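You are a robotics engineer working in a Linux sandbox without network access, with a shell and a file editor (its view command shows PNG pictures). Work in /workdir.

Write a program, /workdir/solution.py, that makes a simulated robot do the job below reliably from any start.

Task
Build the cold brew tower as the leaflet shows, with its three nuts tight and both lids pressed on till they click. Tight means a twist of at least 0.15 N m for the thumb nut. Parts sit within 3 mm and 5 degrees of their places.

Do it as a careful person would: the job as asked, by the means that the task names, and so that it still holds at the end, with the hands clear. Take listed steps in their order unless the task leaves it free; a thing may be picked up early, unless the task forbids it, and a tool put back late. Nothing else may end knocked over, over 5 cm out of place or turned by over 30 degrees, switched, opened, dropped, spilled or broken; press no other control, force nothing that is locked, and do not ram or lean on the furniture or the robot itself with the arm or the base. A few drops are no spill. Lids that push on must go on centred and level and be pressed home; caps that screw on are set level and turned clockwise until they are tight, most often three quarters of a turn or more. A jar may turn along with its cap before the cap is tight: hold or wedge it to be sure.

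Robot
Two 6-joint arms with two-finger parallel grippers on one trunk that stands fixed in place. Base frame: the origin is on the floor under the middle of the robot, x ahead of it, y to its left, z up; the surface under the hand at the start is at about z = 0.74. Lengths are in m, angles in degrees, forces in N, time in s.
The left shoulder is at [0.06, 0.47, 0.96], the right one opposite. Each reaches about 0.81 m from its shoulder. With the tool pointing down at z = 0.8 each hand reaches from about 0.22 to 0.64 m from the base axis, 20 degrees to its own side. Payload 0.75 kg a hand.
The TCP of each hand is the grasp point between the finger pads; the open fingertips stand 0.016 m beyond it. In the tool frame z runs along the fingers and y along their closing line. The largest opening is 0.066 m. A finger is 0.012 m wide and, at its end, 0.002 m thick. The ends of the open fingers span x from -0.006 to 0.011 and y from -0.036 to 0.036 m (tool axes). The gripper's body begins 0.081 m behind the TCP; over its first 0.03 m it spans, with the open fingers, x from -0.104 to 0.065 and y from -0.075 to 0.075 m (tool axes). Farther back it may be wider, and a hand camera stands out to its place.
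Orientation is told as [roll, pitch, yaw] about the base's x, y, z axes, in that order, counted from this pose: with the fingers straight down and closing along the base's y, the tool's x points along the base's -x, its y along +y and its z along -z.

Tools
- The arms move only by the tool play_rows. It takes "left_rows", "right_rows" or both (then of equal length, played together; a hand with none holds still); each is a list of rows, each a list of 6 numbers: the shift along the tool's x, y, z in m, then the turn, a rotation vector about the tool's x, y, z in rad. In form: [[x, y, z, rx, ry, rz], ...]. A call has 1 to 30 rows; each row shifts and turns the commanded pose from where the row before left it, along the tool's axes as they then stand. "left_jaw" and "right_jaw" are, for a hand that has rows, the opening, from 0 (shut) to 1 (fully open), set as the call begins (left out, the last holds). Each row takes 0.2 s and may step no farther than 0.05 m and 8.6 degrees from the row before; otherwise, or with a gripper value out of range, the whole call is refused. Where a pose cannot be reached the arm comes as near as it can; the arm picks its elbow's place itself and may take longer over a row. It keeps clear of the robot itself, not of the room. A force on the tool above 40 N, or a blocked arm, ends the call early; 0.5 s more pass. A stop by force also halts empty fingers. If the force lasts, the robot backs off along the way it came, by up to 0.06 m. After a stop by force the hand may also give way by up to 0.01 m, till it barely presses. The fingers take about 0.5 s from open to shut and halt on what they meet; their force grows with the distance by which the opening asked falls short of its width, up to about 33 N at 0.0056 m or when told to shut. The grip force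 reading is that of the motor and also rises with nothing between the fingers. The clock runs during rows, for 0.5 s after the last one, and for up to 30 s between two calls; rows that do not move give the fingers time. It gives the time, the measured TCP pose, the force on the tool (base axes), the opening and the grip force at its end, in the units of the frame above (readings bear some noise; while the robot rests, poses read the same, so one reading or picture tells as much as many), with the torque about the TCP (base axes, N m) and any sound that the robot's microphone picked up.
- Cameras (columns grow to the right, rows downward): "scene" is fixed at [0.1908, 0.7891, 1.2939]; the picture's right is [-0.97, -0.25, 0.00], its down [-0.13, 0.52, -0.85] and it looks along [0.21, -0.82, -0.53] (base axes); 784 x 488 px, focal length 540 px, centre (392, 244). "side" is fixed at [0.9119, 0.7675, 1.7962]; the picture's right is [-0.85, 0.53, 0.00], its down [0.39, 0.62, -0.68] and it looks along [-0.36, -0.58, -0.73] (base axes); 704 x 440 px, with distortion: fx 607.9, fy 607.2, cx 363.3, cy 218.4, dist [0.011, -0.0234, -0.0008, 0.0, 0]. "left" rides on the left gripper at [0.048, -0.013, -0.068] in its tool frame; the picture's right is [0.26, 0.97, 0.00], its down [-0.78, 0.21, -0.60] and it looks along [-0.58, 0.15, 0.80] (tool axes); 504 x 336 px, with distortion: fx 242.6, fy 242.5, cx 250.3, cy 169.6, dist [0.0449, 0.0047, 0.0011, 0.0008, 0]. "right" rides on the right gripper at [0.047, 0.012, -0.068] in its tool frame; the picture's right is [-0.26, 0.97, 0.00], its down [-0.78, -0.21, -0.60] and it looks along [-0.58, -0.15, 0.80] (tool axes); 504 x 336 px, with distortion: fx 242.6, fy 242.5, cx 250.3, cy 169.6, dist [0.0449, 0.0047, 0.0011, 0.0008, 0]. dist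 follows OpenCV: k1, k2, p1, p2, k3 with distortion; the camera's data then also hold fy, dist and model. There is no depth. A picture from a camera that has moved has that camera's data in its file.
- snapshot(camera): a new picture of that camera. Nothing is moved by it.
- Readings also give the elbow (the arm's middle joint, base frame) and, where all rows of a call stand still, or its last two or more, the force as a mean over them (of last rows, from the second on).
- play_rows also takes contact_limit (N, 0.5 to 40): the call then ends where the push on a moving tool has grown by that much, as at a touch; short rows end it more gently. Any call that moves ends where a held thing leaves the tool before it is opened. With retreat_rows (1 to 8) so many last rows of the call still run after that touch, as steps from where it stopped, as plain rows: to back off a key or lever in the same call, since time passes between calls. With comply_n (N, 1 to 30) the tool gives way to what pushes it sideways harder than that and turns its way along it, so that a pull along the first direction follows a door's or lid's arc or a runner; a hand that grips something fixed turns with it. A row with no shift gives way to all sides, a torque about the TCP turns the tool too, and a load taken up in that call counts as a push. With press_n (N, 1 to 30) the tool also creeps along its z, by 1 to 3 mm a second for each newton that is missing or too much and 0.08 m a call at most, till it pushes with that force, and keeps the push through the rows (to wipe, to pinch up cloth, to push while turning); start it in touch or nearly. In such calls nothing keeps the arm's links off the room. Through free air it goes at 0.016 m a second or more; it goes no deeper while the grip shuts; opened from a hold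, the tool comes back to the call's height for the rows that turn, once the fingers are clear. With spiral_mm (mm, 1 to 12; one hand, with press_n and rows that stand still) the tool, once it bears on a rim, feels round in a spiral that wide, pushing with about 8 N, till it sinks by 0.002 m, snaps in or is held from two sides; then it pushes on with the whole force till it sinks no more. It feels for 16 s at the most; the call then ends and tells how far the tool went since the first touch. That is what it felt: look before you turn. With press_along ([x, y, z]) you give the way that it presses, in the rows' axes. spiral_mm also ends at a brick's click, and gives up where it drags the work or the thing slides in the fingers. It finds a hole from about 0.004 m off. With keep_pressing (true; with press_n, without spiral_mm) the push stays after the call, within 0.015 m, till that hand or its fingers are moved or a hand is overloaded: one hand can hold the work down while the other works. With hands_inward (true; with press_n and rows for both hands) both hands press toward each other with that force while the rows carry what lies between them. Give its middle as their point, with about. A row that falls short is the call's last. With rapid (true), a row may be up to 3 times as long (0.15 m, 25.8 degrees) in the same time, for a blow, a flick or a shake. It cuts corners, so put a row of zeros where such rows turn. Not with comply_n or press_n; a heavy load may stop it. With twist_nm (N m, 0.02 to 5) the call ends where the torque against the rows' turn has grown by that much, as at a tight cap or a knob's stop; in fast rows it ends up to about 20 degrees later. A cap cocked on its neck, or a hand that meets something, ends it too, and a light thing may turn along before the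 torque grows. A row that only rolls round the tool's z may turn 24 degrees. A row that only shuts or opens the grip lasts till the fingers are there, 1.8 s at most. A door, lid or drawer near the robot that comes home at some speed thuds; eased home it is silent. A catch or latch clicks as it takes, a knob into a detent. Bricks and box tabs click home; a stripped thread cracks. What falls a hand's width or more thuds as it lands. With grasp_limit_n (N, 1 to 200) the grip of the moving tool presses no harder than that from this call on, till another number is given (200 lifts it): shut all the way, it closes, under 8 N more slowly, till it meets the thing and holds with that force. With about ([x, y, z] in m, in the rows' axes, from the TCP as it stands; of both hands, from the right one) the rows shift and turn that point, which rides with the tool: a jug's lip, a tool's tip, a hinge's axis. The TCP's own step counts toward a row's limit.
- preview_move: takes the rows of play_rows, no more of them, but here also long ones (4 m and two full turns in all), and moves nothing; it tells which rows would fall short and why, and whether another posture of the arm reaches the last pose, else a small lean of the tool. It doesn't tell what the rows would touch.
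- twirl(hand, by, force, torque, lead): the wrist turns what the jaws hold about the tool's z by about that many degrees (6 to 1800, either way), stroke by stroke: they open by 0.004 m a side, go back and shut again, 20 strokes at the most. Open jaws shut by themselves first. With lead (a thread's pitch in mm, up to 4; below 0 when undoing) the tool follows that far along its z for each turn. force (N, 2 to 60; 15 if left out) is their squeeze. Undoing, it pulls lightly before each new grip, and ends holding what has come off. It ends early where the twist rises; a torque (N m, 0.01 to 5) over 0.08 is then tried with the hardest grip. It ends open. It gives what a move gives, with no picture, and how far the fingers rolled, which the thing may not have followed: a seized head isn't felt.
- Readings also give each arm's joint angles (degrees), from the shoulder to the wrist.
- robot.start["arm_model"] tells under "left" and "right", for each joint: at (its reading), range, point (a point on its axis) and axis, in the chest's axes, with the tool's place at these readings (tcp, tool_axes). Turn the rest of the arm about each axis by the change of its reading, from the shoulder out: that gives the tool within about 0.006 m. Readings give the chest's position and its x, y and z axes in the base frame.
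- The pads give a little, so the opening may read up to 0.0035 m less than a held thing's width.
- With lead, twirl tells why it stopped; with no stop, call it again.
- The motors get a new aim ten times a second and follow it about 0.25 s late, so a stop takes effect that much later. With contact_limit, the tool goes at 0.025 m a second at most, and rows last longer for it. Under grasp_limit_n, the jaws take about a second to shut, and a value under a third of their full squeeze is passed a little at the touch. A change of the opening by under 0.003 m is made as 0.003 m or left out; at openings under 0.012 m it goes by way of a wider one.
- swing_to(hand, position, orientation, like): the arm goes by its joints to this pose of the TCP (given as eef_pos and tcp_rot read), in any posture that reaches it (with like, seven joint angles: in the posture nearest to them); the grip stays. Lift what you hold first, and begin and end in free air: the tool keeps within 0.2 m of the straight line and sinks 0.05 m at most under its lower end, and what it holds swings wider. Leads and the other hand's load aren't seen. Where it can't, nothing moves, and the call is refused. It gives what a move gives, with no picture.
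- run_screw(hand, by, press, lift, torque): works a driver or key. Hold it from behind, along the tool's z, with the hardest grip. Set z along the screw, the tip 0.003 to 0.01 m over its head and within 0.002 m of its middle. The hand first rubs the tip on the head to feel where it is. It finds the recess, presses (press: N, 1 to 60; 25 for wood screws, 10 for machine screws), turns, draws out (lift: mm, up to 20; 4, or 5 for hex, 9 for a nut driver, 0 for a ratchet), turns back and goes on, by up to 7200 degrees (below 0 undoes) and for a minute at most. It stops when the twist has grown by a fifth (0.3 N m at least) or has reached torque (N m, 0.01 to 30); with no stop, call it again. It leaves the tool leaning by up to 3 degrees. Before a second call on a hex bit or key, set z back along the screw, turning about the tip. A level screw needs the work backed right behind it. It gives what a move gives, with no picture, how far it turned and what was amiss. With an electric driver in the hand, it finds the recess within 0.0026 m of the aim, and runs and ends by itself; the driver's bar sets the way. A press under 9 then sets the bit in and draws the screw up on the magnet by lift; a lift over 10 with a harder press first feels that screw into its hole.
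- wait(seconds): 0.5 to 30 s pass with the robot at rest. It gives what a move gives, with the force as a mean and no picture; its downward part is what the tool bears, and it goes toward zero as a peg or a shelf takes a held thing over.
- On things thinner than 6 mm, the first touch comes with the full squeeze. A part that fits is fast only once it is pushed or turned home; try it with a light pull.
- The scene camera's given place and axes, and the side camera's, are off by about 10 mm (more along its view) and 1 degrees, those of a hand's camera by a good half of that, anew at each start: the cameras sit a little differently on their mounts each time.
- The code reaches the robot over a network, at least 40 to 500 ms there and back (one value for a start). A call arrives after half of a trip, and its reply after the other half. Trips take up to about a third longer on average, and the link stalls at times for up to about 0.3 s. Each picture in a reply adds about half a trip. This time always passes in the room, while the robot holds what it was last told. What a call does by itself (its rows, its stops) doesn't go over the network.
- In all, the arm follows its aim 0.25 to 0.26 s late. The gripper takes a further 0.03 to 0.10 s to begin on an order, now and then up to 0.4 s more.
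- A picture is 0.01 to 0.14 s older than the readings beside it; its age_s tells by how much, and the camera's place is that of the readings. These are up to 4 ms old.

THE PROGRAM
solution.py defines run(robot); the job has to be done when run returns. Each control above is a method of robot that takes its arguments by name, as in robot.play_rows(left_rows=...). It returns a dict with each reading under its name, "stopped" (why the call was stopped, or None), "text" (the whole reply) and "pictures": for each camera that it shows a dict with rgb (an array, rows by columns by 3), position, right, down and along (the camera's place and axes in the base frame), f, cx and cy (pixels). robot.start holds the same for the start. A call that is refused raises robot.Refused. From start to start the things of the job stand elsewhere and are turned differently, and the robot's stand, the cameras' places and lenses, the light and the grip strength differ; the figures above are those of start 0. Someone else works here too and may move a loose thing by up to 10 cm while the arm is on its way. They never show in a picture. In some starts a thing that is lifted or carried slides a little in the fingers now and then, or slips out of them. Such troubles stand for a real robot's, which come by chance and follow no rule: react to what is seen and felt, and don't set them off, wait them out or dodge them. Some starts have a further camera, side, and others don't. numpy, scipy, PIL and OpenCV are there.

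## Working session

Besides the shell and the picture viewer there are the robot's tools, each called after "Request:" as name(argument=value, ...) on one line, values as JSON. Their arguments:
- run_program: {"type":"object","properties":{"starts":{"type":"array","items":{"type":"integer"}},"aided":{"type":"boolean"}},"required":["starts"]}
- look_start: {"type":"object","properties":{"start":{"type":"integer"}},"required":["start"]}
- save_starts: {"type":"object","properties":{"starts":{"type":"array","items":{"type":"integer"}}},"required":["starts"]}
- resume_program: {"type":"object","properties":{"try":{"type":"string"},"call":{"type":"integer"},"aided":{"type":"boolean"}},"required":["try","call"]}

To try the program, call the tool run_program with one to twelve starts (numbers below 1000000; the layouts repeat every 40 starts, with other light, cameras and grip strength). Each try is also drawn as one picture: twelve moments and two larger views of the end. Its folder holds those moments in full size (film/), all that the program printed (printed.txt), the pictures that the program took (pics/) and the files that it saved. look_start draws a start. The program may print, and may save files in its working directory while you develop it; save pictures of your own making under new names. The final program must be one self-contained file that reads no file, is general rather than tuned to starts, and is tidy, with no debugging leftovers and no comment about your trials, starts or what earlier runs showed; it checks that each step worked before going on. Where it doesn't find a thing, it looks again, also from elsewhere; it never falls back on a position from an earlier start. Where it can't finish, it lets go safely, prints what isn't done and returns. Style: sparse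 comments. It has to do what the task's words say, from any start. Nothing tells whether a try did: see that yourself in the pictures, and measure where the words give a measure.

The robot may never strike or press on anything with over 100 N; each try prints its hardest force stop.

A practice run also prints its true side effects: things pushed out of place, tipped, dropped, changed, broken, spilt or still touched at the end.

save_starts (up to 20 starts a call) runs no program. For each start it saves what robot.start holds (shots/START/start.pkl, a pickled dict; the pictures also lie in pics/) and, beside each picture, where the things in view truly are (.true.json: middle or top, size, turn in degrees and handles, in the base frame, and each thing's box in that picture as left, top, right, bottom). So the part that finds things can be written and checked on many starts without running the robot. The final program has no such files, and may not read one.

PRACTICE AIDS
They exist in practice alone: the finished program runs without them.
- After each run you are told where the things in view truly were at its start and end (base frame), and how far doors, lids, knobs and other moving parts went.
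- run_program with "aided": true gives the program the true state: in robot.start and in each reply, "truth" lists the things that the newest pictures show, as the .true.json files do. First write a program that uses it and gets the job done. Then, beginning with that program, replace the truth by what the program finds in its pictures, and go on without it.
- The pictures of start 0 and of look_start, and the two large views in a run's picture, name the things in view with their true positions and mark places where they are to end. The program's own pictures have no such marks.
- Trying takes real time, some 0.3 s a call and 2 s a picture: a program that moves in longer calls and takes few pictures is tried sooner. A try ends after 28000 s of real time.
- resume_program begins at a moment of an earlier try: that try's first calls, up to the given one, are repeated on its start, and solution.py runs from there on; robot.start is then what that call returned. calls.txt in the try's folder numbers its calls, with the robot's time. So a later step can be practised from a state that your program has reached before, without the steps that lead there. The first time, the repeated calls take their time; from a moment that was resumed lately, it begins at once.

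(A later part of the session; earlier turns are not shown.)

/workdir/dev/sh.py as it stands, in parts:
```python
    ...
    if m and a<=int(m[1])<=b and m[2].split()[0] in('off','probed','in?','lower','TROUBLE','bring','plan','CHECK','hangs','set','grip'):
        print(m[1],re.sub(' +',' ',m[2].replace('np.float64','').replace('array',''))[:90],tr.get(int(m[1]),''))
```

Request:
run_program(starts=[212,213,214,215,216,217,218,219,220,221,222,223])

```text
start 212: the program ran to its end; ended at 3792 s after 1749 calls; force stops 0; side effects: none; picture: runs/035_start212/film.png
truly, at the start (base frame, m): tower base middle [0.503, -0.017, 0.858], turned 152.0 degrees; bamboo sleeve middle [0.57, 0.401, 0.792], turned 89.0 degrees; bamboo sleeve middle [0.569, 0.351, 0.792], turned 89.0 degrees; bamboo sleeve middle [0.568, 0.301, 0.792], turned 89.0 degrees; bamboo sleeve middle [0.567, 0.251, 0.792], turned 89.0 degrees; bamboo sleeve middle [0.567, 0.201, 0.792], turned 89.0 degrees; bamboo sleeve middle [0.566, 0.151, 0.792], turned 89.0 degrees; round shelf middle [0.362, 0.358, 0.759], turned -91.0 degrees; round shelf middle [0.36, 0.2, 0.759], turned -91.0 degrees; cork coaster middle [0.303, -0.198, 0.751], turned 49.0 degrees; coffee beaker middle [0.55, -0.215, 0.775], turned 90.0 degrees; narrow brew cup middle [0.681, -0.28, 0.772], turned 147.0 degrees; filter disc middle [0.479, -0.258, 0.776], turned 67.0 degrees; wide water tank middle [0.583, -0.444, 0.781], turned -178.0 degrees; drip needle middle [0.45, -0.414, 0.789], turned 90.0 degrees; thumb nut middle [0.489, 0.357, 0.754], turned 89.0 degrees
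truly, at the end (base frame, m): tower base middle [0.339, -0.028, 0.858], turned 146.0 degrees; bamboo sleeve middle [0.307, -0.073, 0.91], turned -22.0 degrees; bamboo sleeve middle [0.315, 0.022, 0.91], turned -25.0 degrees; bamboo sleeve middle [0.393, -0.032, 0.91], turned -19.0 degrees; bamboo sleeve middle [0.308, -0.073, 0.807], turned 2.0 degrees; bamboo sleeve middle [0.314, 0.022, 0.807], turned -99.0 degrees; bamboo sleeve middle [0.394, -0.032, 0.807], turned -63.0 degrees; round shelf middle [0.338, -0.028, 0.962], turned 145.0 degrees; round shelf middle [0.338, -0.028, 0.859], turned -94.0 degrees; cork coaster middle [0.339, -0.028, 0.762], turned 1.0 degrees; coffee beaker middle [0.339, -0.029, 0.795], turned -175.0 degrees; narrow brew cup middle [0.338, -0.028, 0.875], turned -174.0 degrees; filter disc middle [0.338, -0.029, 0.897], turned 94.0 degrees; wide water tank middle [0.339, -0.027, 0.986], turned -122.0 degrees; drip needle middle [0.339, -0.028, 1.0], turned 172.0 degrees; thumb nut middle [0.308, -0.073, 0.975], turned 147.0 degrees
Done: coaster
Done: beaker
Done: brown lid
Done: sleeve
Done: sleeve
Done: sleeve
Done: shelf
Done: cup
Done: filter
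Done: sleeve
Done: sleeve
Done: sleeve
Done: shelf
Done: nut
Done: nut
Done: nut
Done: tank
Done: pale lid
Done: needle
The tower is built.
[1749 3792 8064] real 8064 cpu 308

start 213: the program ran to its end; ended at 3399 s after 1726 calls; force stops 0; side effects: none; picture: runs/035_start213/film.png
truly, at the start (base frame, m): tower base middle [0.481, -0.117, 0.858], turned 155.0 degrees; bamboo sleeve middle [0.606, 0.31, 0.792], turned 89.0 degrees; bamboo sleeve middle [0.605, 0.26, 0.792], turned 89.0 degrees; bamboo sleeve middle [0.604, 0.21, 0.792], turned 89.0 degrees; bamboo sleeve middle [0.603, 0.16, 0.792], turned 89.0 degrees; bamboo sleeve middle [0.602, 0.11, 0.792], turned 89.0 degrees; bamboo sleeve middle [0.601, 0.06, 0.792], turned 89.0 degrees; round shelf middle [0.398, 0.269, 0.759], turned -91.0 degrees; round shelf middle [0.395, 0.111, 0.759], turned -91.0 degrees; cork coaster middle [0.349, -0.351, 0.751], turned -122.0 degrees; coffee beaker middle [0.597, -0.33, 0.775], turned 90.0 degrees; narrow brew cup middle [0.722, -0.394, 0.772], turned -7.0 degrees; filter disc middle [0.434, -0.404, 0.776], turned 91.0 degrees; wide water tank middle [0.565, -0.611, 0.776], turned 161.0 degrees; drip needle middle [0.497, -0.529, 0.789], turned 90.0 degrees; thumb nut middle [0.525, 0.267, 0.754], turned 89.0 degrees
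truly, at the end (base frame, m): tower base middle [0.362, -0.059, 0.858], turned 147.0 degrees; bamboo sleeve middle [0.332, -0.105, 0.91], turned 110.0 degrees; bamboo sleeve middle [0.338, -0.01, 0.91], turned -26.0 degrees; bamboo sleeve middle [0.417, -0.063, 0.91], turned -14.0 degrees; bamboo sleeve middle [0.332, -0.105, 0.807], turned 49.0 degrees; bamboo sleeve middle [0.338, -0.009, 0.807], turned 80.0 degrees; bamboo sleeve middle [0.417, -0.063, 0.807], turned -12.0 degrees; round shelf middle [0.362, -0.059, 0.962], turned 26.0 degrees; round shelf middle [0.362, -0.059, 0.859], turned 26.0 degrees; cork coaster middle [0.362, -0.059, 0.762], turned 93.0 degrees; coffee beaker middle [0.362, -0.06, 0.795], turned 128.0 degrees; narrow brew cup middle [0.361, -0.06, 0.875], turned 50.0 degrees; filter disc middle [0.361, -0.062, 0.897], turned -91.0 degrees; wide water tank middle [0.363, -0.06, 0.986], turned -124.0 degrees; drip needle middle [0.363, -0.06, 1.0], turned 151.0 degrees; thumb nut middle [0.332, -0.105, 0.975], turned -86.0 degrees
Done: coaster
Done: beaker
Done: brown lid
Done: sleeve
Done: sleeve
Done: sleeve
Done: shelf
Mishap: the cup has slipped from the fingers
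Mishap: the cup has slipped from the fingers
Done: cup
Done: filter
Done: sleeve
Done: sleeve
Done: sleeve
Done: shelf
Done: nut
Done: nut
Done: nut
Done: tank
Done: pale lid
Done: needle
The tower is built.
[1726 3399 7284] real 7284 cpu 337

start 214: the program ran to its end; ended at 3684 s after 1925 calls; force stops 0; side effects: none; picture: runs/035_start214/film.png
truly, at the start (base frame, m): tower base middle [0.391, -0.173, 0.858], turned -158.0 degrees; bamboo sleeve middle [0.565, 0.25, 0.792], turned 90.0 degrees; bamboo sleeve middle [0.565, 0.2, 0.792], turned 90.0 degrees; bamboo sleeve middle [0.565, 0.15, 0.792], turned 90.0 degrees; bamboo sleeve middle [0.565, 0.1, 0.792], turned 90.0 degrees; bamboo sleeve middle [0.565, 0.05, 0.792], turned 90.0 degrees; bamboo sleeve middle [0.565, 0.0, 0.792], turned 90.0 degrees; round shelf middle [0.358, 0.204, 0.759], turned -90.0 degrees; round shelf middle [0.358, 0.046, 0.759], turned -90.0 degrees; cork coaster middle [0.361, -0.382, 0.751], turned 138.0 degrees; coffee beaker middle [0.571, -0.365, 0.775], turned -151.0 degrees; narrow brew cup middle [0.546, -0.445, 0.777], turned 51.0 degrees; filter disc middle [0.459, -0.436, 0.776], turned -23.0 degrees; wide water tank middle [0.461, -0.657, 0.776], turned -107.0 degrees; drip needle middle [0.445, -0.56, 0.789], turned 90.0 degrees; thumb nut middle [0.485, 0.205, 0.754], turned 90.0 degrees
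truly, at the end (base frame, m): tower base middle [0.346, -0.116, 0.858], turned 137.0 degrees; bamboo sleeve middle [0.33, -0.063, 0.91], turned 118.0 degrees; bamboo sleeve middle [0.4, -0.128, 0.91], turned -61.0 degrees; bamboo sleeve middle [0.308, -0.156, 0.807], turned 20.0 degrees; bamboo sleeve middle [0.33, -0.063, 0.807], turned 30.0 degrees; bamboo sleeve middle [0.308, -0.155, 0.91], turned 30.0 degrees; bamboo sleeve middle [0.4, -0.128, 0.807], turned 121.0 degrees; round shelf middle [0.347, -0.116, 0.962], turned 137.0 degrees; round shelf middle [0.347, -0.116, 0.859], turned -103.0 degrees; cork coaster middle [0.346, -0.116, 0.762], turned -5.0 degrees; coffee beaker middle [0.347, -0.116, 0.795], turned -68.0 degrees; narrow brew cup middle [0.346, -0.116, 0.875], turned 174.0 degrees; filter disc middle [0.346, -0.117, 0.897], turned 156.0 degrees; wide water tank middle [0.346, -0.116, 0.986], turned -162.0 degrees; drip needle middle [0.346, -0.117, 1.0], turned -45.0 degrees; thumb nut middle [0.308, -0.156, 0.975], turned 116.0 degrees
Done: coaster
Done: beaker
Done: brown lid
Done: sleeve
Done: sleeve
Done: sleeve
Done: shelf
Done: cup
Done: filter
Done: sleeve
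Done: sleeve
Mishap: no sleeve can be had
Done: sleeve
Done: shelf
Done: nut
Done: nut
Mishap: the nut isn't in its place
Done: nut
Done: tank
Done: pale lid
Done: needle
The tower is built.
[1925 3684 7465] real 7465 cpu 357

start 215: the program ran to its end; ended at 3787 s after 1781 calls; force stops 0; side effects: none; picture: runs/035_start215/film.png
truly, at the start (base frame, m): tower base middle [0.506, -0.053, 0.858], turned -13.0 degrees; bamboo sleeve middle [0.61, 0.361, 0.792], turned 91.0 degrees; bamboo sleeve middle [0.611, 0.311, 0.792], turned 91.0 degrees; bamboo sleeve middle [0.611, 0.261, 0.792], turned 91.0 degrees; bamboo sleeve middle [0.612, 0.211, 0.792], turned 91.0 degrees; bamboo sleeve middle [0.612, 0.161, 0.792], turned 91.0 degrees; bamboo sleeve middle [0.613, 0.111, 0.792], turned 91.0 degrees; round shelf middle [0.404, 0.313, 0.759], turned -89.0 degrees; round shelf middle [0.405, 0.155, 0.759], turned -89.0 degrees; cork coaster middle [0.36, -0.278, 0.751], turned -99.0 degrees; coffee beaker middle [0.701, -0.341, 0.77], turned -6.0 degrees; narrow brew cup middle [0.565, -0.391, 0.777], turned 110.0 degrees; filter disc middle [0.449, -0.423, 0.776], turned 138.0 degrees; wide water tank middle [0.621, -0.559, 0.776], turned -155.0 degrees; drip needle middle [0.497, -0.446, 0.789], turned 92.0 degrees; thumb nut middle [0.531, 0.315, 0.754], turned 91.0 degrees
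truly, at the end (base frame, m): tower base middle [0.358, -0.079, 0.858], turned 27.0 degrees; bamboo sleeve middle [0.327, -0.125, 0.91], turned 116.0 degrees; bamboo sleeve middle [0.332, -0.029, 0.91], turned 15.0 degrees; bamboo sleeve middle [0.412, -0.081, 0.91], turned -20.0 degrees; bamboo sleeve middle [0.327, -0.125, 0.807], turned 17.0 degrees; bamboo sleeve middle [0.332, -0.029, 0.807], turned -60.0 degrees; bamboo sleeve middle [0.413, -0.082, 0.807], turned -25.0 degrees; round shelf middle [0.357, -0.078, 0.962], turned 27.0 degrees; round shelf middle [0.358, -0.079, 0.859], turned 27.0 degrees; cork coaster middle [0.358, -0.078, 0.762], turned 115.0 degrees; coffee beaker middle [0.359, -0.079, 0.795], turned 9.0 degrees; narrow brew cup middle [0.357, -0.08, 0.875], turned -121.0 degrees; filter disc middle [0.356, -0.079, 0.897], turned -92.0 degrees; wide water tank middle [0.356, -0.079, 0.986], turned -86.0 degrees; drip needle middle [0.357, -0.079, 1.0], turned 96.0 degrees; thumb nut middle [0.328, -0.125, 0.975], turned 122.0 degrees
Done: coaster
Done: beaker
Done: brown lid
Done: sleeve
Done: sleeve
Done: sleeve
Done: shelf
Done: cup
Done: filter
Done: sleeve
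Done: sleeve
Done: sleeve
Done: shelf
Done: nut
Mishap: the nut wasn't caught
Mishap: the nut wasn't caught
Done: nut
Done: nut
Done: tank
Done: pale lid
Done: needle
The tower is built.
[1781 3787 8035] real 8035 cpu 300

start 216: the program ran to its end; ended at 3748 s after 1738 calls; force stops 0; side effects: none; picture: runs/035_start216/film.png
truly, at the start (base frame, m): tower base middle [0.424, -0.058, 0.858], turned 131.0 degrees; bamboo sleeve middle [0.544, 0.387, 0.792], turned 93.0 degrees; bamboo sleeve middle [0.547, 0.337, 0.792], turned 93.0 degrees; bamboo sleeve middle [0.55, 0.287, 0.792], turned 93.0 degrees; bamboo sleeve middle [0.553, 0.237, 0.792], turned 93.0 degrees; bamboo sleeve middle [0.556, 0.187, 0.792], turned 93.0 degrees; bamboo sleeve middle [0.559, 0.137, 0.792], turned 93.0 degrees; round shelf middle [0.34, 0.328, 0.759], turned -87.0 degrees; round shelf middle [0.35, 0.171, 0.759], turned -87.0 degrees; cork coaster middle [0.343, -0.284, 0.751], turned -135.0 degrees; coffee beaker middle [0.564, -0.279, 0.775], turned -75.0 degrees; narrow brew cup middle [0.65, -0.43, 0.772], turned 4.0 degrees; filter disc middle [0.484, -0.565, 0.771], turned -151.0 degrees; wide water tank middle [0.569, -0.542, 0.776], turned -121.0 degrees; drip needle middle [0.45, -0.464, 0.789], turned 90.0 degrees; thumb nut middle [0.467, 0.337, 0.754], turned 93.0 degrees
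truly, at the end (base frame, m): tower base middle [0.323, -0.023, 0.858], turned 136.0 degrees; bamboo sleeve middle [0.284, -0.062, 0.91], turned -106.0 degrees; bamboo sleeve middle [0.308, 0.03, 0.91], turned -76.0 degrees; bamboo sleeve middle [0.376, -0.037, 0.91], turned -54.0 degrees; bamboo sleeve middle [0.284, -0.062, 0.807], turned 6.0 degrees; bamboo sleeve middle [0.309, 0.031, 0.807], turned -117.0 degrees; bamboo sleeve middle [0.376, -0.037, 0.807], turned -60.0 degrees; round shelf middle [0.323, -0.022, 0.962], turned 135.0 degrees; round shelf middle [0.323, -0.023, 0.859], turned -105.0 degrees; cork coaster middle [0.324, -0.022, 0.762], turned 60.0 degrees; coffee beaker middle [0.324, -0.023, 0.795], turned 37.0 degrees; narrow brew cup middle [0.322, -0.023, 0.875], turned 50.0 degrees; filter disc middle [0.32, -0.023, 0.897], turned 134.0 degrees; wide water tank middle [0.322, -0.021, 0.986], turned -63.0 degrees; drip needle middle [0.322, -0.022, 1.0], turned 125.0 degrees; thumb nut middle [0.285, -0.062, 0.975], turned 166.0 degrees
Done: coaster
Done: beaker
Done: brown lid
Done: sleeve
Done: sleeve
Done: sleeve
Done: shelf
Done: cup
Done: filter
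Done: sleeve
Done: sleeve
Done: sleeve
Done: shelf
Done: nut
Done: nut
Done: nut
Done: tank
Done: pale lid
Done: needle
The tower is built.
[1738 3748 8226] real 8226 cpu 356

start 217: the program ran to its end; ended at 3480 s after 1797 calls; force stops 0; side effects: none; picture: runs/035_start217/film.png
truly, at the start (base frame, m): tower base middle [0.439, -0.027, 0.858], turned 116.0 degrees; bamboo sleeve middle [0.614, 0.415, 0.792], turned 88.0 degrees; bamboo sleeve middle [0.612, 0.365, 0.792], turned 88.0 degrees; bamboo sleeve middle [0.61, 0.315, 0.792], turned 88.0 degrees; bamboo sleeve middle [0.608, 0.265, 0.792], turned 88.0 degrees; bamboo sleeve middle [0.606, 0.215, 0.792], turned 88.0 degrees; bamboo sleeve middle [0.604, 0.165, 0.792], turned 88.0 degrees; round shelf middle [0.406, 0.378, 0.759], turned -92.0 degrees; round shelf middle [0.399, 0.22, 0.759], turned -92.0 degrees; cork coaster middle [0.331, -0.218, 0.751], turned -155.0 degrees; coffee beaker middle [0.578, -0.257, 0.775], turned 86.0 degrees; narrow brew cup middle [0.712, -0.295, 0.772], turned -118.0 degrees; filter disc middle [0.496, -0.31, 0.776], turned 25.0 degrees; wide water tank middle [0.592, -0.397, 0.781], turned -167.0 degrees; drip needle middle [0.483, -0.424, 0.789], turned 90.0 degrees; thumb nut middle [0.533, 0.374, 0.754], turned 88.0 degrees
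truly, at the end (base frame, m): tower base middle [0.36, -0.017, 0.858], turned 142.0 degrees; bamboo sleeve middle [0.327, -0.061, 0.91], turned -48.0 degrees; bamboo sleeve middle [0.339, 0.034, 0.91], turned -37.0 degrees; bamboo sleeve middle [0.415, -0.024, 0.91], turned -34.0 degrees; bamboo sleeve middle [0.327, -0.06, 0.807], turned 16.0 degrees; bamboo sleeve middle [0.339, 0.034, 0.807], turned 29.0 degrees; bamboo sleeve middle [0.415, -0.024, 0.807], turned -45.0 degrees; round shelf middle [0.36, -0.016, 0.962], turned 22.0 degrees; round shelf middle [0.36, -0.017, 0.859], turned -97.0 degrees; cork coaster middle [0.361, -0.016, 0.762], turned 157.0 degrees; coffee beaker middle [0.36, -0.017, 0.795], turned 168.0 degrees; narrow brew cup middle [0.361, -0.016, 0.875], turned -42.0 degrees; filter disc middle [0.36, -0.016, 0.897], turned 60.0 degrees; wide water tank middle [0.361, -0.016, 0.986], turned -121.0 degrees; drip needle middle [0.361, -0.015, 1.0], turned 178.0 degrees; thumb nut middle [0.327, -0.061, 0.975], turned -128.0 degrees
Done: coaster
Done: beaker
Done: brown lid
Done: sleeve
Done: sleeve
Done: sleeve
Done: shelf
Done: cup
Done: filter
Done: sleeve
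Done: sleeve
Done: sleeve
Done: shelf
Done: nut
Done: nut
Done: nut
Done: tank
Done: pale lid
Done: needle
The tower is built.
[1797 3480 7833] real 7833 cpu 307

start 218: the program ran to its end; ended at 3749 s after 1898 calls; force stops 0; side effects: none; picture: runs/035_start218/film.png
truly, at the start (base frame, m): tower base middle [0.558, -0.072, 0.858], turned -108.0 degrees; bamboo sleeve middle [0.61, 0.363, 0.792], turned 90.0 degrees; bamboo sleeve middle [0.61, 0.313, 0.792], turned 90.0 degrees; bamboo sleeve middle [0.611, 0.263, 0.792], turned 90.0 degrees; bamboo sleeve middle [0.611, 0.213, 0.792], turned 90.0 degrees; bamboo sleeve middle [0.612, 0.163, 0.792], turned 90.0 degrees; bamboo sleeve middle [0.612, 0.113, 0.792], turned 90.0 degrees; round shelf middle [0.403, 0.315, 0.759], turned -90.0 degrees; round shelf middle [0.405, 0.157, 0.759], turned -90.0 degrees; cork coaster middle [0.395, -0.285, 0.751], turned -3.0 degrees; coffee beaker middle [0.599, -0.251, 0.775], turned -101.0 degrees; narrow brew cup middle [0.562, -0.378, 0.777], turned 149.0 degrees; filter disc middle [0.474, -0.256, 0.776], turned -144.0 degrees; wide water tank middle [0.476, -0.36, 0.781], turned -95.0 degrees; drip needle middle [0.5, -0.463, 0.789], turned 90.0 degrees; thumb nut middle [0.53, 0.317, 0.754], turned 90.0 degrees
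truly, at the end (base frame, m): tower base middle [0.357, -0.022, 0.858], turned -106.0 degrees; bamboo sleeve middle [0.317, -0.06, 0.91], turned 109.0 degrees; bamboo sleeve middle [0.343, 0.031, 0.91], turned -32.0 degrees; bamboo sleeve middle [0.409, -0.038, 0.91], turned -26.0 degrees; bamboo sleeve middle [0.317, -0.061, 0.807], turned 37.0 degrees; bamboo sleeve middle [0.343, 0.032, 0.807], turned -68.0 degrees; bamboo sleeve middle [0.41, -0.038, 0.807], turned -47.0 degrees; round shelf middle [0.356, -0.022, 0.962], turned 134.0 degrees; round shelf middle [0.357, -0.023, 0.859], turned -106.0 degrees; cork coaster middle [0.356, -0.023, 0.762], turned -171.0 degrees; coffee beaker middle [0.355, -0.023, 0.795], turned 15.0 degrees; narrow brew cup middle [0.356, -0.022, 0.875], turned 78.0 degrees; filter disc middle [0.355, -0.021, 0.897], turned -130.0 degrees; wide water tank middle [0.357, -0.023, 0.986], turned 82.0 degrees; drip needle middle [0.356, -0.022, 1.0], turned 74.0 degrees; thumb nut middle [0.317, -0.06, 0.975], turned -118.0 degrees
Mishap: stopped in row 26 (left hand): the held thing left the tool; the commanded pose is now the measured one
Done: coaster
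Done: beaker
Done: brown lid
Done: sleeve
Done: sleeve
Done: sleeve
Done: shelf
Done: cup
Done: filter
Done: sleeve
Done: sleeve
Done: sleeve
Done: shelf
Done: nut
Done: nut
Done: nut
Done: tank
Done: pale lid
Done: needle
The tower is built.
[1898 3749 8024] real 8024 cpu 314

start 219: the program ran to its end; ended at 3769 s after 1814 calls; force stops 0; side effects: none; picture: runs/035_start219/film.png
truly, at the start (base frame, m): tower base middle [0.394, 0.056, 0.858], turned -82.0 degrees; bamboo sleeve middle [0.567, 0.466, 0.792], turned 86.0 degrees; bamboo sleeve middle [0.563, 0.416, 0.792], turned 86.0 degrees; bamboo sleeve middle [0.559, 0.367, 0.792], turned 86.0 degrees; bamboo sleeve middle [0.556, 0.317, 0.792], turned 86.0 degrees; bamboo sleeve middle [0.552, 0.267, 0.792], turned 86.0 degrees; bamboo sleeve middle [0.548, 0.217, 0.792], turned 86.0 degrees; round shelf middle [0.357, 0.436, 0.759], turned -94.0 degrees; round shelf middle [0.345, 0.278, 0.759], turned -94.0 degrees; cork coaster middle [0.36, -0.167, 0.751], turned -157.0 degrees; coffee beaker middle [0.517, -0.172, 0.775], turned -157.0 degrees; narrow brew cup middle [0.513, -0.253, 0.777], turned -135.0 degrees; filter disc middle [0.413, -0.303, 0.776], turned -129.0 degrees; wide water tank middle [0.587, -0.437, 0.776], turned -98.0 degrees; drip needle middle [0.451, -0.365, 0.789], turned 93.0 degrees; thumb nut middle [0.484, 0.427, 0.754], turned 86.0 degrees
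truly, at the end (base frame, m): tower base middle [0.342, -0.019, 0.858], turned -98.0 degrees; bamboo sleeve middle [0.309, -0.062, 0.91], turned -111.0 degrees; bamboo sleeve middle [0.321, 0.032, 0.91], turned -91.0 degrees; bamboo sleeve middle [0.397, -0.026, 0.91], turned -64.0 degrees; bamboo sleeve middle [0.309, -0.063, 0.807], turned -30.0 degrees; bamboo sleeve middle [0.321, 0.032, 0.807], turned -103.0 degrees; bamboo sleeve middle [0.397, -0.026, 0.807], turned -88.0 degrees; round shelf middle [0.342, -0.019, 0.962], turned 22.0 degrees; round shelf middle [0.342, -0.018, 0.859], turned 143.0 degrees; cork coaster middle [0.343, -0.019, 0.762], turned 154.0 degrees; coffee beaker middle [0.344, -0.019, 0.795], turned -87.0 degrees; narrow brew cup middle [0.343, -0.018, 0.875], turned -48.0 degrees; filter disc middle [0.344, -0.019, 0.897], turned 24.0 degrees; wide water tank middle [0.343, -0.019, 0.986], turned -44.0 degrees; drip needle middle [0.343, -0.019, 1.0], turned -50.0 degrees; thumb nut middle [0.309, -0.063, 0.975], turned 136.0 degrees
Done: coaster
Done: beaker
Done: brown lid
Done: sleeve
Done: sleeve
Done: sleeve
Done: shelf
Done: cup
Done: filter
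Done: sleeve
Done: sleeve
Done: sleeve
Done: shelf
Done: nut
Done: nut
Done: nut
Done: tank
Done: pale lid
Done: needle
The tower is built.
[1814 3769 8212] real 8212 cpu 342

start 220: the program ran to its end; ended at 5058 s after 2373 calls; force stops 0; side effects: none; picture: runs/035_start220/film.png
truly, at the start (base frame, m): tower base middle [0.57, 0.004, 0.858], turned -109.0 degrees; bamboo sleeve middle [0.605, 0.405, 0.792], turned 88.0 degrees; bamboo sleeve middle [0.603, 0.355, 0.792], turned 88.0 degrees; bamboo sleeve middle [0.601, 0.305, 0.792], turned 88.0 degrees; bamboo sleeve middle [0.599, 0.255, 0.792], turned 88.0 degrees; bamboo sleeve middle [0.596, 0.205, 0.792], turned 88.0 degrees; bamboo sleeve middle [0.594, 0.155, 0.792], turned 88.0 degrees; round shelf middle [0.396, 0.368, 0.759], turned -92.0 degrees; round shelf middle [0.389, 0.21, 0.759], turned -92.0 degrees; cork coaster middle [0.402, -0.188, 0.751], turned 167.0 degrees; coffee beaker middle [0.565, -0.225, 0.775], turned -18.0 degrees; narrow brew cup middle [0.727, -0.271, 0.772], turned 108.0 degrees; filter disc middle [0.426, -0.303, 0.776], turned -69.0 degrees; wide water tank middle [0.685, -0.512, 0.776], turned 113.0 degrees; drip needle middle [0.479, -0.402, 0.789], turned 90.0 degrees; thumb nut middle [0.523, 0.363, 0.754], turned 88.0 degrees
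truly, at the end (base frame, m): tower base middle [0.374, -0.014, 0.858], turned -102.0 degrees; bamboo sleeve middle [0.337, -0.055, 0.91], turned -66.0 degrees; bamboo sleeve middle [0.356, 0.039, 0.91], turned -42.0 degrees; bamboo sleeve middle [0.427, -0.025, 0.91], turned -36.0 degrees; bamboo sleeve middle [0.337, -0.055, 0.807], turned 16.0 degrees; bamboo sleeve middle [0.356, 0.039, 0.807], turned 60.0 degrees; bamboo sleeve middle [0.427, -0.024, 0.807], turned -43.0 degrees; round shelf middle [0.374, -0.013, 0.962], turned 138.0 degrees; round shelf middle [0.374, -0.013, 0.859], turned -101.0 degrees; cork coaster middle [0.375, -0.013, 0.762], turned 124.0 degrees; coffee beaker middle [0.375, -0.012, 0.795], turned 21.0 degrees; narrow brew cup middle [0.373, -0.013, 0.875], turned 153.0 degrees; filter disc middle [0.373, -0.013, 0.897], turned -174.0 degrees; wide water tank middle [0.6, -0.517, 0.775], turned 107.0 degrees; drip needle middle [0.479, -0.402, 0.789], turned 90.0 degrees; thumb nut middle [0.337, -0.055, 0.975], turned 152.0 degrees
Done: coaster
Done: beaker
Done: brown lid
Done: sleeve
Done: sleeve
Done: sleeve
Mishap: the shelf has slipped from the fingers
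Done: shelf
Done: cup
Done: filter
Done: sleeve
Done: sleeve
Done: sleeve
Done: shelf
Done: nut
Done: nut
Done: nut
Mishap: the tank can't be made out
Mishap: the tank is nowhere to be seen
Mishap: the tank is nowhere to be seen
Mishap: the tank is nowhere to be seen
Mishap: the tank is nowhere to be seen
Mishap: the tank is nowhere to be seen
Mishap: the tank is nowhere to be seen
se KeyboardInterrupt('dev cap')
                                                                                                                                                                                                              ^^^^^^^^^^^^^^^^^^^^^^^^^^^^^^^^^^
KeyboardInterrupt: dev cap

[2373 5058 9113] real 9113 cpu 1096

start 221: the program ran to its end; ended at 3406 s after 1772 calls; force stops 0; side effects: none; picture: runs/035_start221/film.png
truly, at the start (base frame, m): tower base middle [0.454, -0.082, 0.858], turned -79.0 degrees; bamboo sleeve middle [0.547, 0.38, 0.792], turned 93.0 degrees; bamboo sleeve middle [0.549, 0.33, 0.792], turned 93.0 degrees; bamboo sleeve middle [0.552, 0.28, 0.792], turned 93.0 degrees; bamboo sleeve middle [0.555, 0.23, 0.792], turned 93.0 degrees; bamboo sleeve middle [0.558, 0.18, 0.792], turned 93.0 degrees; bamboo sleeve middle [0.56, 0.13, 0.792], turned 93.0 degrees; round shelf middle [0.343, 0.323, 0.759], turned -87.0 degrees; round shelf middle [0.351, 0.165, 0.759], turned -87.0 degrees; cork coaster middle [0.315, -0.28, 0.751], turned 8.0 degrees; coffee beaker middle [0.529, -0.275, 0.775], turned -178.0 degrees; narrow brew cup middle [0.576, -0.388, 0.777], turned -175.0 degrees; filter disc middle [0.392, -0.301, 0.776], turned -22.0 degrees; wide water tank middle [0.552, -0.553, 0.776], turned 94.0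 degrees; drip needle middle [0.446, -0.458, 0.789], turned 91.0 degrees; thumb nut middle [0.469, 0.331, 0.754], turned 93.0 degrees
truly, at the end (base frame, m): tower base middle [0.348, -0.053, 0.858], turned -94.0 degrees; bamboo sleeve middle [0.317, -0.099, 0.91], turned 138.0 degrees; bamboo sleeve middle [0.324, -0.003, 0.91], turned -131.0 degrees; bamboo sleeve middle [0.403, -0.056, 0.91], turned -60.0 degrees; bamboo sleeve middle [0.318, -0.098, 0.807], turned 14.0 degrees; bamboo sleeve middle [0.323, -0.003, 0.807], turned 62.0 degrees; bamboo sleeve middle [0.403, -0.056, 0.807], turned -33.0 degrees; round shelf middle [0.348, -0.053, 0.962], turned 26.0 degrees; round shelf middle [0.348, -0.053, 0.859], turned 27.0 degrees; cork coaster middle [0.349, -0.052, 0.762], turned -162.0 degrees; coffee beaker middle [0.349, -0.051, 0.795], turned -69.0 degrees; narrow brew cup middle [0.348, -0.052, 0.875], turned -93.0 degrees; filter disc middle [0.349, -0.052, 0.897], turned 134.0 degrees; wide water tank middle [0.349, -0.054, 0.986], turned 161.0 degrees; drip needle middle [0.349, -0.054, 1.0], turned -14.0 degrees; thumb nut middle [0.318, -0.099, 0.975], turned -102.0 degrees
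Done: coaster
Done: beaker
Done: brown lid
Done: sleeve
Done: sleeve
Done: sleeve
Done: shelf
Done: cup
Done: filter
Done: sleeve
Done: sleeve
Done: sleeve
Done: shelf
Done: nut
Mishap: the nut can't be made out
Done: nut
Done: nut
Done: tank
Done: pale lid
Done: needle
The tower is built.
[1772 3406 7504] real 7504 cpu 330

start 222: the program ran to its end; ended at 3626 s after 1881 calls; force stops 0; side effects: none; picture: runs/035_start222/film.png
truly, at the start (base frame, m): tower base middle [0.485, -0.068, 0.858], turned -16.0 degrees; bamboo sleeve middle [0.554, 0.357, 0.792], turned 89.0 degrees; bamboo sleeve middle [0.553, 0.307, 0.792], turned 89.0 degrees; bamboo sleeve middle [0.553, 0.257, 0.792], turned 89.0 degrees; bamboo sleeve middle [0.552, 0.207, 0.792], turned 89.0 degrees; bamboo sleeve middle [0.552, 0.157, 0.792], turned 89.0 degrees; bamboo sleeve middle [0.551, 0.107, 0.792], turned 89.0 degrees; round shelf middle [0.346, 0.313, 0.759], turned -91.0 degrees; round shelf middle [0.345, 0.155, 0.759], turned -91.0 degrees; cork coaster middle [0.311, -0.307, 0.751], turned -8.0 degrees; coffee beaker middle [0.683, -0.322, 0.77], turned 91.0 degrees; narrow brew cup middle [0.559, -0.272, 0.777], turned 123.0 degrees; filter disc middle [0.397, -0.259, 0.776], turned 171.0 degrees; wide water tank middle [0.566, -0.461, 0.781], turned 127.0 degrees; drip needle middle [0.444, -0.477, 0.789], turned 89.0 degrees; thumb nut middle [0.473, 0.313, 0.754], turned 89.0 degrees
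truly, at the end (base frame, m): tower base middle [0.351, -0.016, 0.858], turned 17.0 degrees; bamboo sleeve middle [0.314, -0.056, 0.91], turned -82.0 degrees; bamboo sleeve middle [0.336, 0.037, 0.91], turned -145.0 degrees; bamboo sleeve middle [0.405, -0.029, 0.91], turned -53.0 degrees; bamboo sleeve middle [0.314, -0.056, 0.807], turned 9.0 degrees; bamboo sleeve middle [0.335, 0.037, 0.807], turned 41.0 degrees; bamboo sleeve middle [0.405, -0.029, 0.807], turned -51.0 degrees; round shelf middle [0.351, -0.016, 0.962], turned 16.0 degrees; round shelf middle [0.351, -0.016, 0.859], turned 137.0 degrees; cork coaster middle [0.352, -0.015, 0.762], turned -28.0 degrees; coffee beaker middle [0.353, -0.016, 0.795], turned 120.0 degrees; narrow brew cup middle [0.352, -0.016, 0.875], turned 150.0 degrees; filter disc middle [0.352, -0.016, 0.897], turned 56.0 degrees; wide water tank middle [0.351, -0.015, 0.986], turned -177.0 degrees; drip needle middle [0.352, -0.015, 1.0], turned -26.0 degrees; thumb nut middle [0.314, -0.056, 0.975], turned -176.0 degrees
Done: coaster
Done: beaker
Done: brown lid
Done: sleeve
Done: sleeve
Done: sleeve
Done: shelf
Mishap: the cup has slipped from the fingers
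Done: cup
Done: filter
Done: sleeve
Done: sleeve
Done: sleeve
Done: shelf
Done: nut
Done: nut
Done: nut
Done: tank
Done: pale lid
Done: needle
The tower is built.
[1881 3626 7673] real 7673 cpu 353

start 223: the program ran to its end; ended at 4910 s after 2347 calls; force stops 0; side effects: tower tank lid on the floor; picture: runs/035_start223/film.png
truly, at the start (base frame, m): tower base middle [0.42, -0.015, 0.858], turned 83.0 degrees; bamboo sleeve middle [0.57, 0.436, 0.792], turned 89.0 degrees; bamboo sleeve middle [0.569, 0.386, 0.792], turned 89.0 degrees; bamboo sleeve middle [0.569, 0.336, 0.792], turned 89.0 degrees; bamboo sleeve middle [0.568, 0.286, 0.792], turned 89.0 degrees; bamboo sleeve middle [0.568, 0.236, 0.792], turned 89.0 degrees; bamboo sleeve middle [0.567, 0.186, 0.792], turned 89.0 degrees; round shelf middle [0.362, 0.392, 0.759], turned -91.0 degrees; round shelf middle [0.361, 0.234, 0.759], turned -91.0 degrees; cork coaster middle [0.279, -0.226, 0.751], turned -28.0 degrees; coffee beaker middle [0.566, -0.192, 0.775], turned -120.0 degrees; narrow brew cup middle [0.641, -0.346, 0.772], turned 89.0 degrees; filter disc middle [0.443, -0.308, 0.776], turned -44.0 degrees; wide water tank middle [0.506, -0.409, 0.781], turned 147.0 degrees; drip needle middle [0.431, -0.424, 0.789], turned 90.0 degrees; thumb nut middle [0.489, 0.392, 0.754], turned 89.0 degrees
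truly, at the end (base frame, m): tower base middle [0.324, -0.018, 0.858], turned 29.0 degrees; bamboo sleeve middle [0.295, -0.065, 0.91], turned 122.0 degrees; bamboo sleeve middle [0.297, 0.031, 0.91], turned -67.0 degrees; bamboo sleeve middle [0.378, -0.019, 0.91], turned -60.0 degrees; bamboo sleeve middle [0.295, -0.065, 0.807], turned 15.0 degrees; bamboo sleeve middle [0.296, 0.031, 0.807], turned 61.0 degrees; bamboo sleeve middle [0.379, -0.019, 0.807], turned -63.0 degrees; round shelf middle [0.323, -0.017, 0.962], turned 149.0 degrees; round shelf middle [0.323, -0.018, 0.859], turned 149.0 degrees; cork coaster middle [0.324, -0.018, 0.762], turned -53.0 degrees; coffee beaker middle [0.323, -0.019, 0.795], turned -86.0 degrees; narrow brew cup middle [0.322, -0.019, 0.875], turned -178.0 degrees; filter disc middle [0.321, -0.019, 0.897], turned -142.0 degrees; wide water tank middle [0.323, -0.016, 0.986], turned -32.0 degrees; drip needle middle [0.427, -0.424, 0.789], turned 91.0 degrees; thumb nut middle [0.295, -0.065, 0.975], turned 144.0 degrees
Done: coaster
Done: beaker
Done: brown lid
Done: sleeve
Done: sleeve
Done: sleeve
Done: shelf
Done: cup
Done: filter
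Done: sleeve
Done: sleeve
Done: sleeve
Done: shelf
Done: nut
Done: nut
Done: nut
Done: tank
Mishap: the pale lid wasn't caught
Mishap: the pale lid can't be made out
Mishap: the pale lid is nowhere to be seen
Mishap: the pale lid is nowhere to be seen
Mishap: the pale lid is nowhere to be seen
Mishap: the pale lid is nowhere to be seen
Mishap: the pale lid is nowhere to be seen
Mishap: the pale lid is nowhere to be seen
Stopped: the pale lid is nowhere to be seen. Not done: pale lid, needle.
[2347 4910 8994] real 8994 cpu 764
```

```bash
cd /workdir; grep -n "===== tank" runs/035_start220/say.txt; awk '/===== tank/{p=1} p' runs/035_start220/say.txt | sed 's/np.float64//g; s/array//g' | sed -E 's/^\[([0-9]+) [0-9]+ [0-9]+\]/\1/; s/  +/ /g' | grep -v " tower " | cut -c1-260 | head -40
```

```text
598:[1709 3314 7176] ===== tank
1709 ===== tank
1715 inspect tank 0.09 [-2.59 1.18 -0.78] [ 673.66 -522.67 741.86]
1729 guesses [((0.57), 'tank', [582.0, -525.0, 777.0], 81, -5), ((0.53), 'tank', [581.0, -528.0, 779.0], 81, -2), ((0.52), 'tank', [592.0, -528.0, 772.0], 93, 4), ((0.5), 'tank', [589.0, -527.0, 776.0], 0, 0)]
1729 stock 0.16 doubt ['tank'] wanted [] found [('tank', [546.0, -522.0, 772.0])]
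1733 inspect tank 0.45 [ 0.19 -0.11 -1.27] [ 546.69 -522.12 770.32]
1747 guesses [((0.45), 'tank', [588.0, -527.0, 777.0], 0, 0), ((0.37), 'tank', [611.0, -527.0, 779.0], 0, 0), ((0.36), 'tank', [612.0, -523.0, 779.0], 87, -167), ((0.34), 'tank', [603.0, -534.0, 773.0], 89, 16)]
1747 stock 0.16 doubt ['tank'] wanted ['tank'] found []
1763 guesses [((0.42), 'tank', [588.0, -527.0, 777.0], 0, 0), ((0.38), 'tank', [611.0, -527.0, 779.0], 0, 0), ((0.36), 'tank', [612.0, -528.0, 779.0], 84, 177), ((0.3), 'tank', [767.0, -551.0, 779.0], 0, 0)]
1763 stock 0.25 doubt ['tank'] wanted ['tank'] found []
1797 guesses [((0.65), 'tank', [592.0, -526.0, 780.0], 83, -7), ((0.43), 'tank', [589.0, -527.0, 777.0], 0, 0), ((0.38), 'tank', [611.0, -528.0, 777.0], 84, 177), ((0.37), 'tank', [611.0, -527.0, 779.0], 0, 0)]
1797 stock 2.0 doubt ['tank'] wanted [] found [('tank', [556.0, -522.0, 775.0])]
1801 inspect tank 0.44 [0.61 1.59 3.97] [ 556.99 -520.23 779.04]
1801 TROUBLE Trouble("the tank can't be made out")
1821 guesses [((0.45), 'tank', [589.0, -527.0, 776.0], 0, 0), ((0.35), 'tank', [611.0, -523.0, 778.0], 84, -169), ((0.33), 'tank', [601.0, -526.0, 773.0], 89, 12), ((0.32), 'tank', [612.0, -527.0, 779.0], 0, 0)]
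1821 stock 0.16 doubt ['tank'] wanted ['tank'] found []
1837 guesses [((0.43), 'tank', [588.0, -526.0, 776.0], 0, 0), ((0.35), 'tank', [612.0, -523.0, 777.0], 86, -168), ((0.32), 'tank', [611.0, -526.0, 779.0], 0, 0), ((0.32), 'tank', [756.0, -558.0, 780.0], 0, 0)]
1837 stock 0.25 doubt ['tank'] wanted ['tank'] found []
1871 guesses [((0.36), 'tank', [572.0, -526.0, 775.0], 88, -1), ((0.35), 'tank', [610.0, -523.0, 778.0], 84, -169), ((0.35), 'tank', [612.0, -527.0, 778.0], 0, 0), ((0.31), 'tank', [756.0, -558.0, 780.0], 0, 0)]
1871 stock 2.0 doubt ['tank'] wanted ['tank'] found []
1871 TROUBLE Trouble('the tank is nowhere to be seen')
1893 guesses [((0.4), 'tank', [587.0, -524.0, 776.0], 0, 0), ((0.38), 'tank', [610.0, -530.0, 773.0], 84, 167), ((0.32), 'tank', [573.0, -526.0, 768.0], 91, -6), ((0.31), 'tank', [610.0, -526.0, 781.0], 0, 0)]
1893 stock 0.16 doubt ['tank'] wanted ['tank'] found []
1909 guesses [((0.42), 'tank', [588.0, -525.0, 776.0], 0, 0), ((0.36), 'tank', [610.0, -526.0, 779.0], 0, 0), ((0.35), 'tank', [610.0, -531.0, 773.0], 83, 167), ((0.33), 'tank', [758.0, -555.0, 778.0], 0, 0)]
1909 stock 0.25 doubt ['tank'] wanted ['tank'] found []
1943 guesses [((0.44), 'tank', [588.0, -525.0, 776.0], 0, 0), ((0.36), 'tank', [608.0, -529.0, 776.0], 84, 173), ((0.35), 'tank', [610.0, -526.0, 779.0], 0, 0), ((0.33), 'tank', [758.0, -555.0, 778.0], 0, 0)]
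1943 stock 2.0 doubt ['tank'] wanted ['tank'] found []
1943 TROUBLE Trouble('the tank is nowhere to be seen')
1963 guesses [((0.62), 'tank', [593.0, -528.0, 773.0], 92, -1), ((0.6), 'tank', [592.0, -527.0, 773.0], 92, -4), ((0.48), 'tank', [588.0, -527.0, 776.0], 0, 0), ((0.48), 'tank', [580.0, -527.0, 773.0], 89, 0)]
1963 stock 0.16 doubt ['tank'] wanted [] found [('tank', [557.0, -527.0, 774.0])]
1967 inspect tank 0.44 [0.16 1.42 0.12] [ 557.1 -525.42 774.25]
1981 guesses [((0.46), 'tank', [587.0, -526.0, 776.0], 0, 0), ((0.41), 'tank', [610.0, -527.0, 779.0], 0, 0), ((0.37), 'tank', [607.0, -527.0, 776.0], 84, 177), ((0.36), 'tank', [570.0, -523.0, 776.0], 89, -9)]
1981 stock 0.16 doubt ['tank'] wanted ['tank'] found []
1997 guesses [((0.46), 'tank', [586.0, -525.0, 776.0], 0, 0), ((0.42), 'tank', [610.0, -527.0, 779.0], 0, 0), ((0.35), 'tank', [608.0, -527.0, 776.0], 83, 177), ((0.35), 'tank', [570.0, -524.0, 777.0], 89, -7)]
1997 stock 0.25 doubt ['tank'] wanted ['tank'] found []
2031 guesses [((0.46), 'tank', [587.0, -525.0, 776.0], 0, 0), ((0.4), 'tank', [610.0, -527.0, 780.0], 0, 0), ((0.35), 'tank', [608.0, -527.0, 776.0], 84, 176), ((0.34), 'tank', [570.0, -524.0, 776.0], 89, -6)]
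2031 stock 2.0 doubt ['tank'] wanted ['tank'] found []
2031 TROUBLE Trouble('the tank is nowhere to be seen')
2051 guesses [((0.63), 'tank', [590.0, -527.0, 779.0], 83, 1), ((0.54), 'tank', [588.0, -526.0, 773.0], 0, 0), ((0.43), 'tank', [576.0, -525.0, 774.0], 89, -5), ((0.4), 'tank', [610.0, -527.0, 778.0], 0, 0)]
2051 stock 0.16 doubt ['tank'] wanted [] found [('tank', [555.0, -528.0, 774.0])]
2055 inspect tank 0.42 [ 0.53 1.19 -1.39] [ 555.29 -526.76 772.86]
```

```bash
cd /workdir; awk '/===== pale/{p=1} p' runs/035_start223/say.txt | sed 's/np.float64//g; s/array//g' | sed -E 's/^\[([0-9]+) [0-9]+ [0-9]+\]/\1/; s/  +/ /g' | grep -v " tower " | cut -c1-220 | head -30
```

```text
1703 ===== pale lid
1708 inspect pale lid 1.07 [-0.06 0.34 0.9 ] [ 283.65 -430.24 744.57]
1708 plan pale lid right 0.5 (0.0, 25, 0.015, ([ -11., 15., 145., 44., 36., -147.]))
1712 last look 0.97 191.0 1.08 [ 0.22 0.54 -0.44]
1717 reach [ 2.85 -0.75 1.36] [-3.8 -1.3 12.8]
1718 reach [ 2.86 -0.86 1.36] [ 1.8 -2.7 11.6]
1719 reach [ 2.83 -0.88 1.34] [ 3.5 -4.9 11.9]
1721 grip 16.4 [-3.23 0.74 -1.86]
1722 TROUBLE Trouble("the pale lid wasn't caught")
1723 ODD play_rows {'heard': 'thud'}
1733 inspect pale lid 0.05 [-1.13 2.79 0.86] [ 282.73 -426.91 744.99]
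1747 guesses [((0.19), 'pale lid', [218.0, -356.0, 753.0], 0, 0), ((0.17), 'pale lid', [216.0, -270.0, 751.0], 0, 0), ((0.17), 'pale lid', [221.0, -329.0, 750.0], 0, 0), ((0.16), 'pale lid', [217.0, -309.0, 752.0], 0, 0)
1747 stock 0.16 doubt ['pale lid'] wanted ['pale lid'] found []
1763 guesses [((0.21), 'pale lid', [216.0, -309.0, 751.0], 0, 0), ((0.19), 'pale lid', [222.0, -222.0, 750.0], 0, 0), ((0.19), 'pale lid', [217.0, -256.0, 751.0], 0, 0), ((0.17), 'pale lid', [220.0, -329.0, 750.0], 0, 0)
1763 stock 0.25 doubt ['pale lid'] wanted ['pale lid'] found []
1797 guesses [((0.3), 'pale lid', [654.0, 120.0, 753.0], 0, 0), ((0.21), 'pale lid', [685.0, -622.0, 755.0], 0, 0), ((0.14), 'pale lid', [576.0, 431.0, 753.0], 0, 0), ((0.12), 'pale lid', [573.0, 183.0, 751.0], 0, 0)]
1797 stock 2.0 doubt ['pale lid'] wanted [] found [('pale lid', [343.0, -30.0, 967.0])]
1802 inspect pale lid 0.46 [0.2 1.74 1.1 ] [343.64 -27.85 968.51]
1818 guesses [((0.21), 'pale lid', [207.0, 80.0, 750.0], 0, 0), ((0.19), 'pale lid', [220.0, -216.0, 752.0], 0, 0), ((0.18), 'pale lid', [212.0, -218.0, 751.0], 0, 0), ((0.13), 'pale lid', [279.0, -202.0, 751.0], 0, 0)]
1818 stock 0.16 doubt ['pale lid'] wanted [] found [('pale lid', [324.0, -10.0, 965.0])]
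1824 inspect pale lid 0.39 [6.73 2.48 1.04] [330.56 -7.89 966.33]
1824 TROUBLE Trouble("the pale lid can't be made out")
1834 CHECK pale lid 0.15 [ 1.31 -0.42 -0.95] [0.22 0.54]
1839 CHECK pale lid 0.17 [ 2.68 0.84 -0.63] [-1.46 -0.29]
1839 hangs 0.2 [ 2.17 -1.38 8.85] 24.354492307232608 [0.2 0.2 0.2 0.2 0.2 0.2 0.19 0.19]
1856 guesses [((0.22), 'pale lid', [205.0, -116.0, 751.0], 0, 0), ((0.16), 'pale lid', [272.0, -188.0, 751.0], 0, 0), ((0.16), 'pale lid', [211.0, 74.0, 753.0], 0, 0), ((0.1), 'pale lid', [207.0, -127.0, 752.0], 0, 0)]
1856 stock 0.16 doubt ['pale lid'] wanted ['pale lid'] found []
1875 guesses [((0.2), 'pale lid', [222.0, -255.0, 749.0], 0, 0), ((0.14), 'pale lid', [573.0, 181.0, 751.0], 0, 0), ((0.11), 'pale lid', [277.0, -194.0, 753.0], 0, 0), ((0.11), 'pale lid', [207.0, -216.0, 753.0], 0, 0)]
1875 stock 0.25 doubt ['pale lid'] wanted ['pale lid'] found []
1909 guesses [((0.42), 'pale lid', [677.0, -195.0, 753.0], 0, 0), ((0.22), 'pale lid', [687.0, -646.0, 753.0], 0, 0), ((0.18), 'pale lid', [681.0, -628.0, 752.0], 0, 0), ((0.15), 'pale lid', [581.0, 436.0, 752.0], 0, 0)]
```

```bash
cd /workdir/dev; OMP_NUM_THREADS=1 python3 ks.py 35:220:1715:inspect 35:220:1733:inspect 35:220:1801:inspect full=1 cols=3; cp ../pics/m.png ../pics/m1.png; OMP_NUM_THREADS=1 python3 ks.py 35:223:1708:inspect 35:223:1712:last 35:223:1733:inspect full=1 cols=3
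```

```text
(no output)
```

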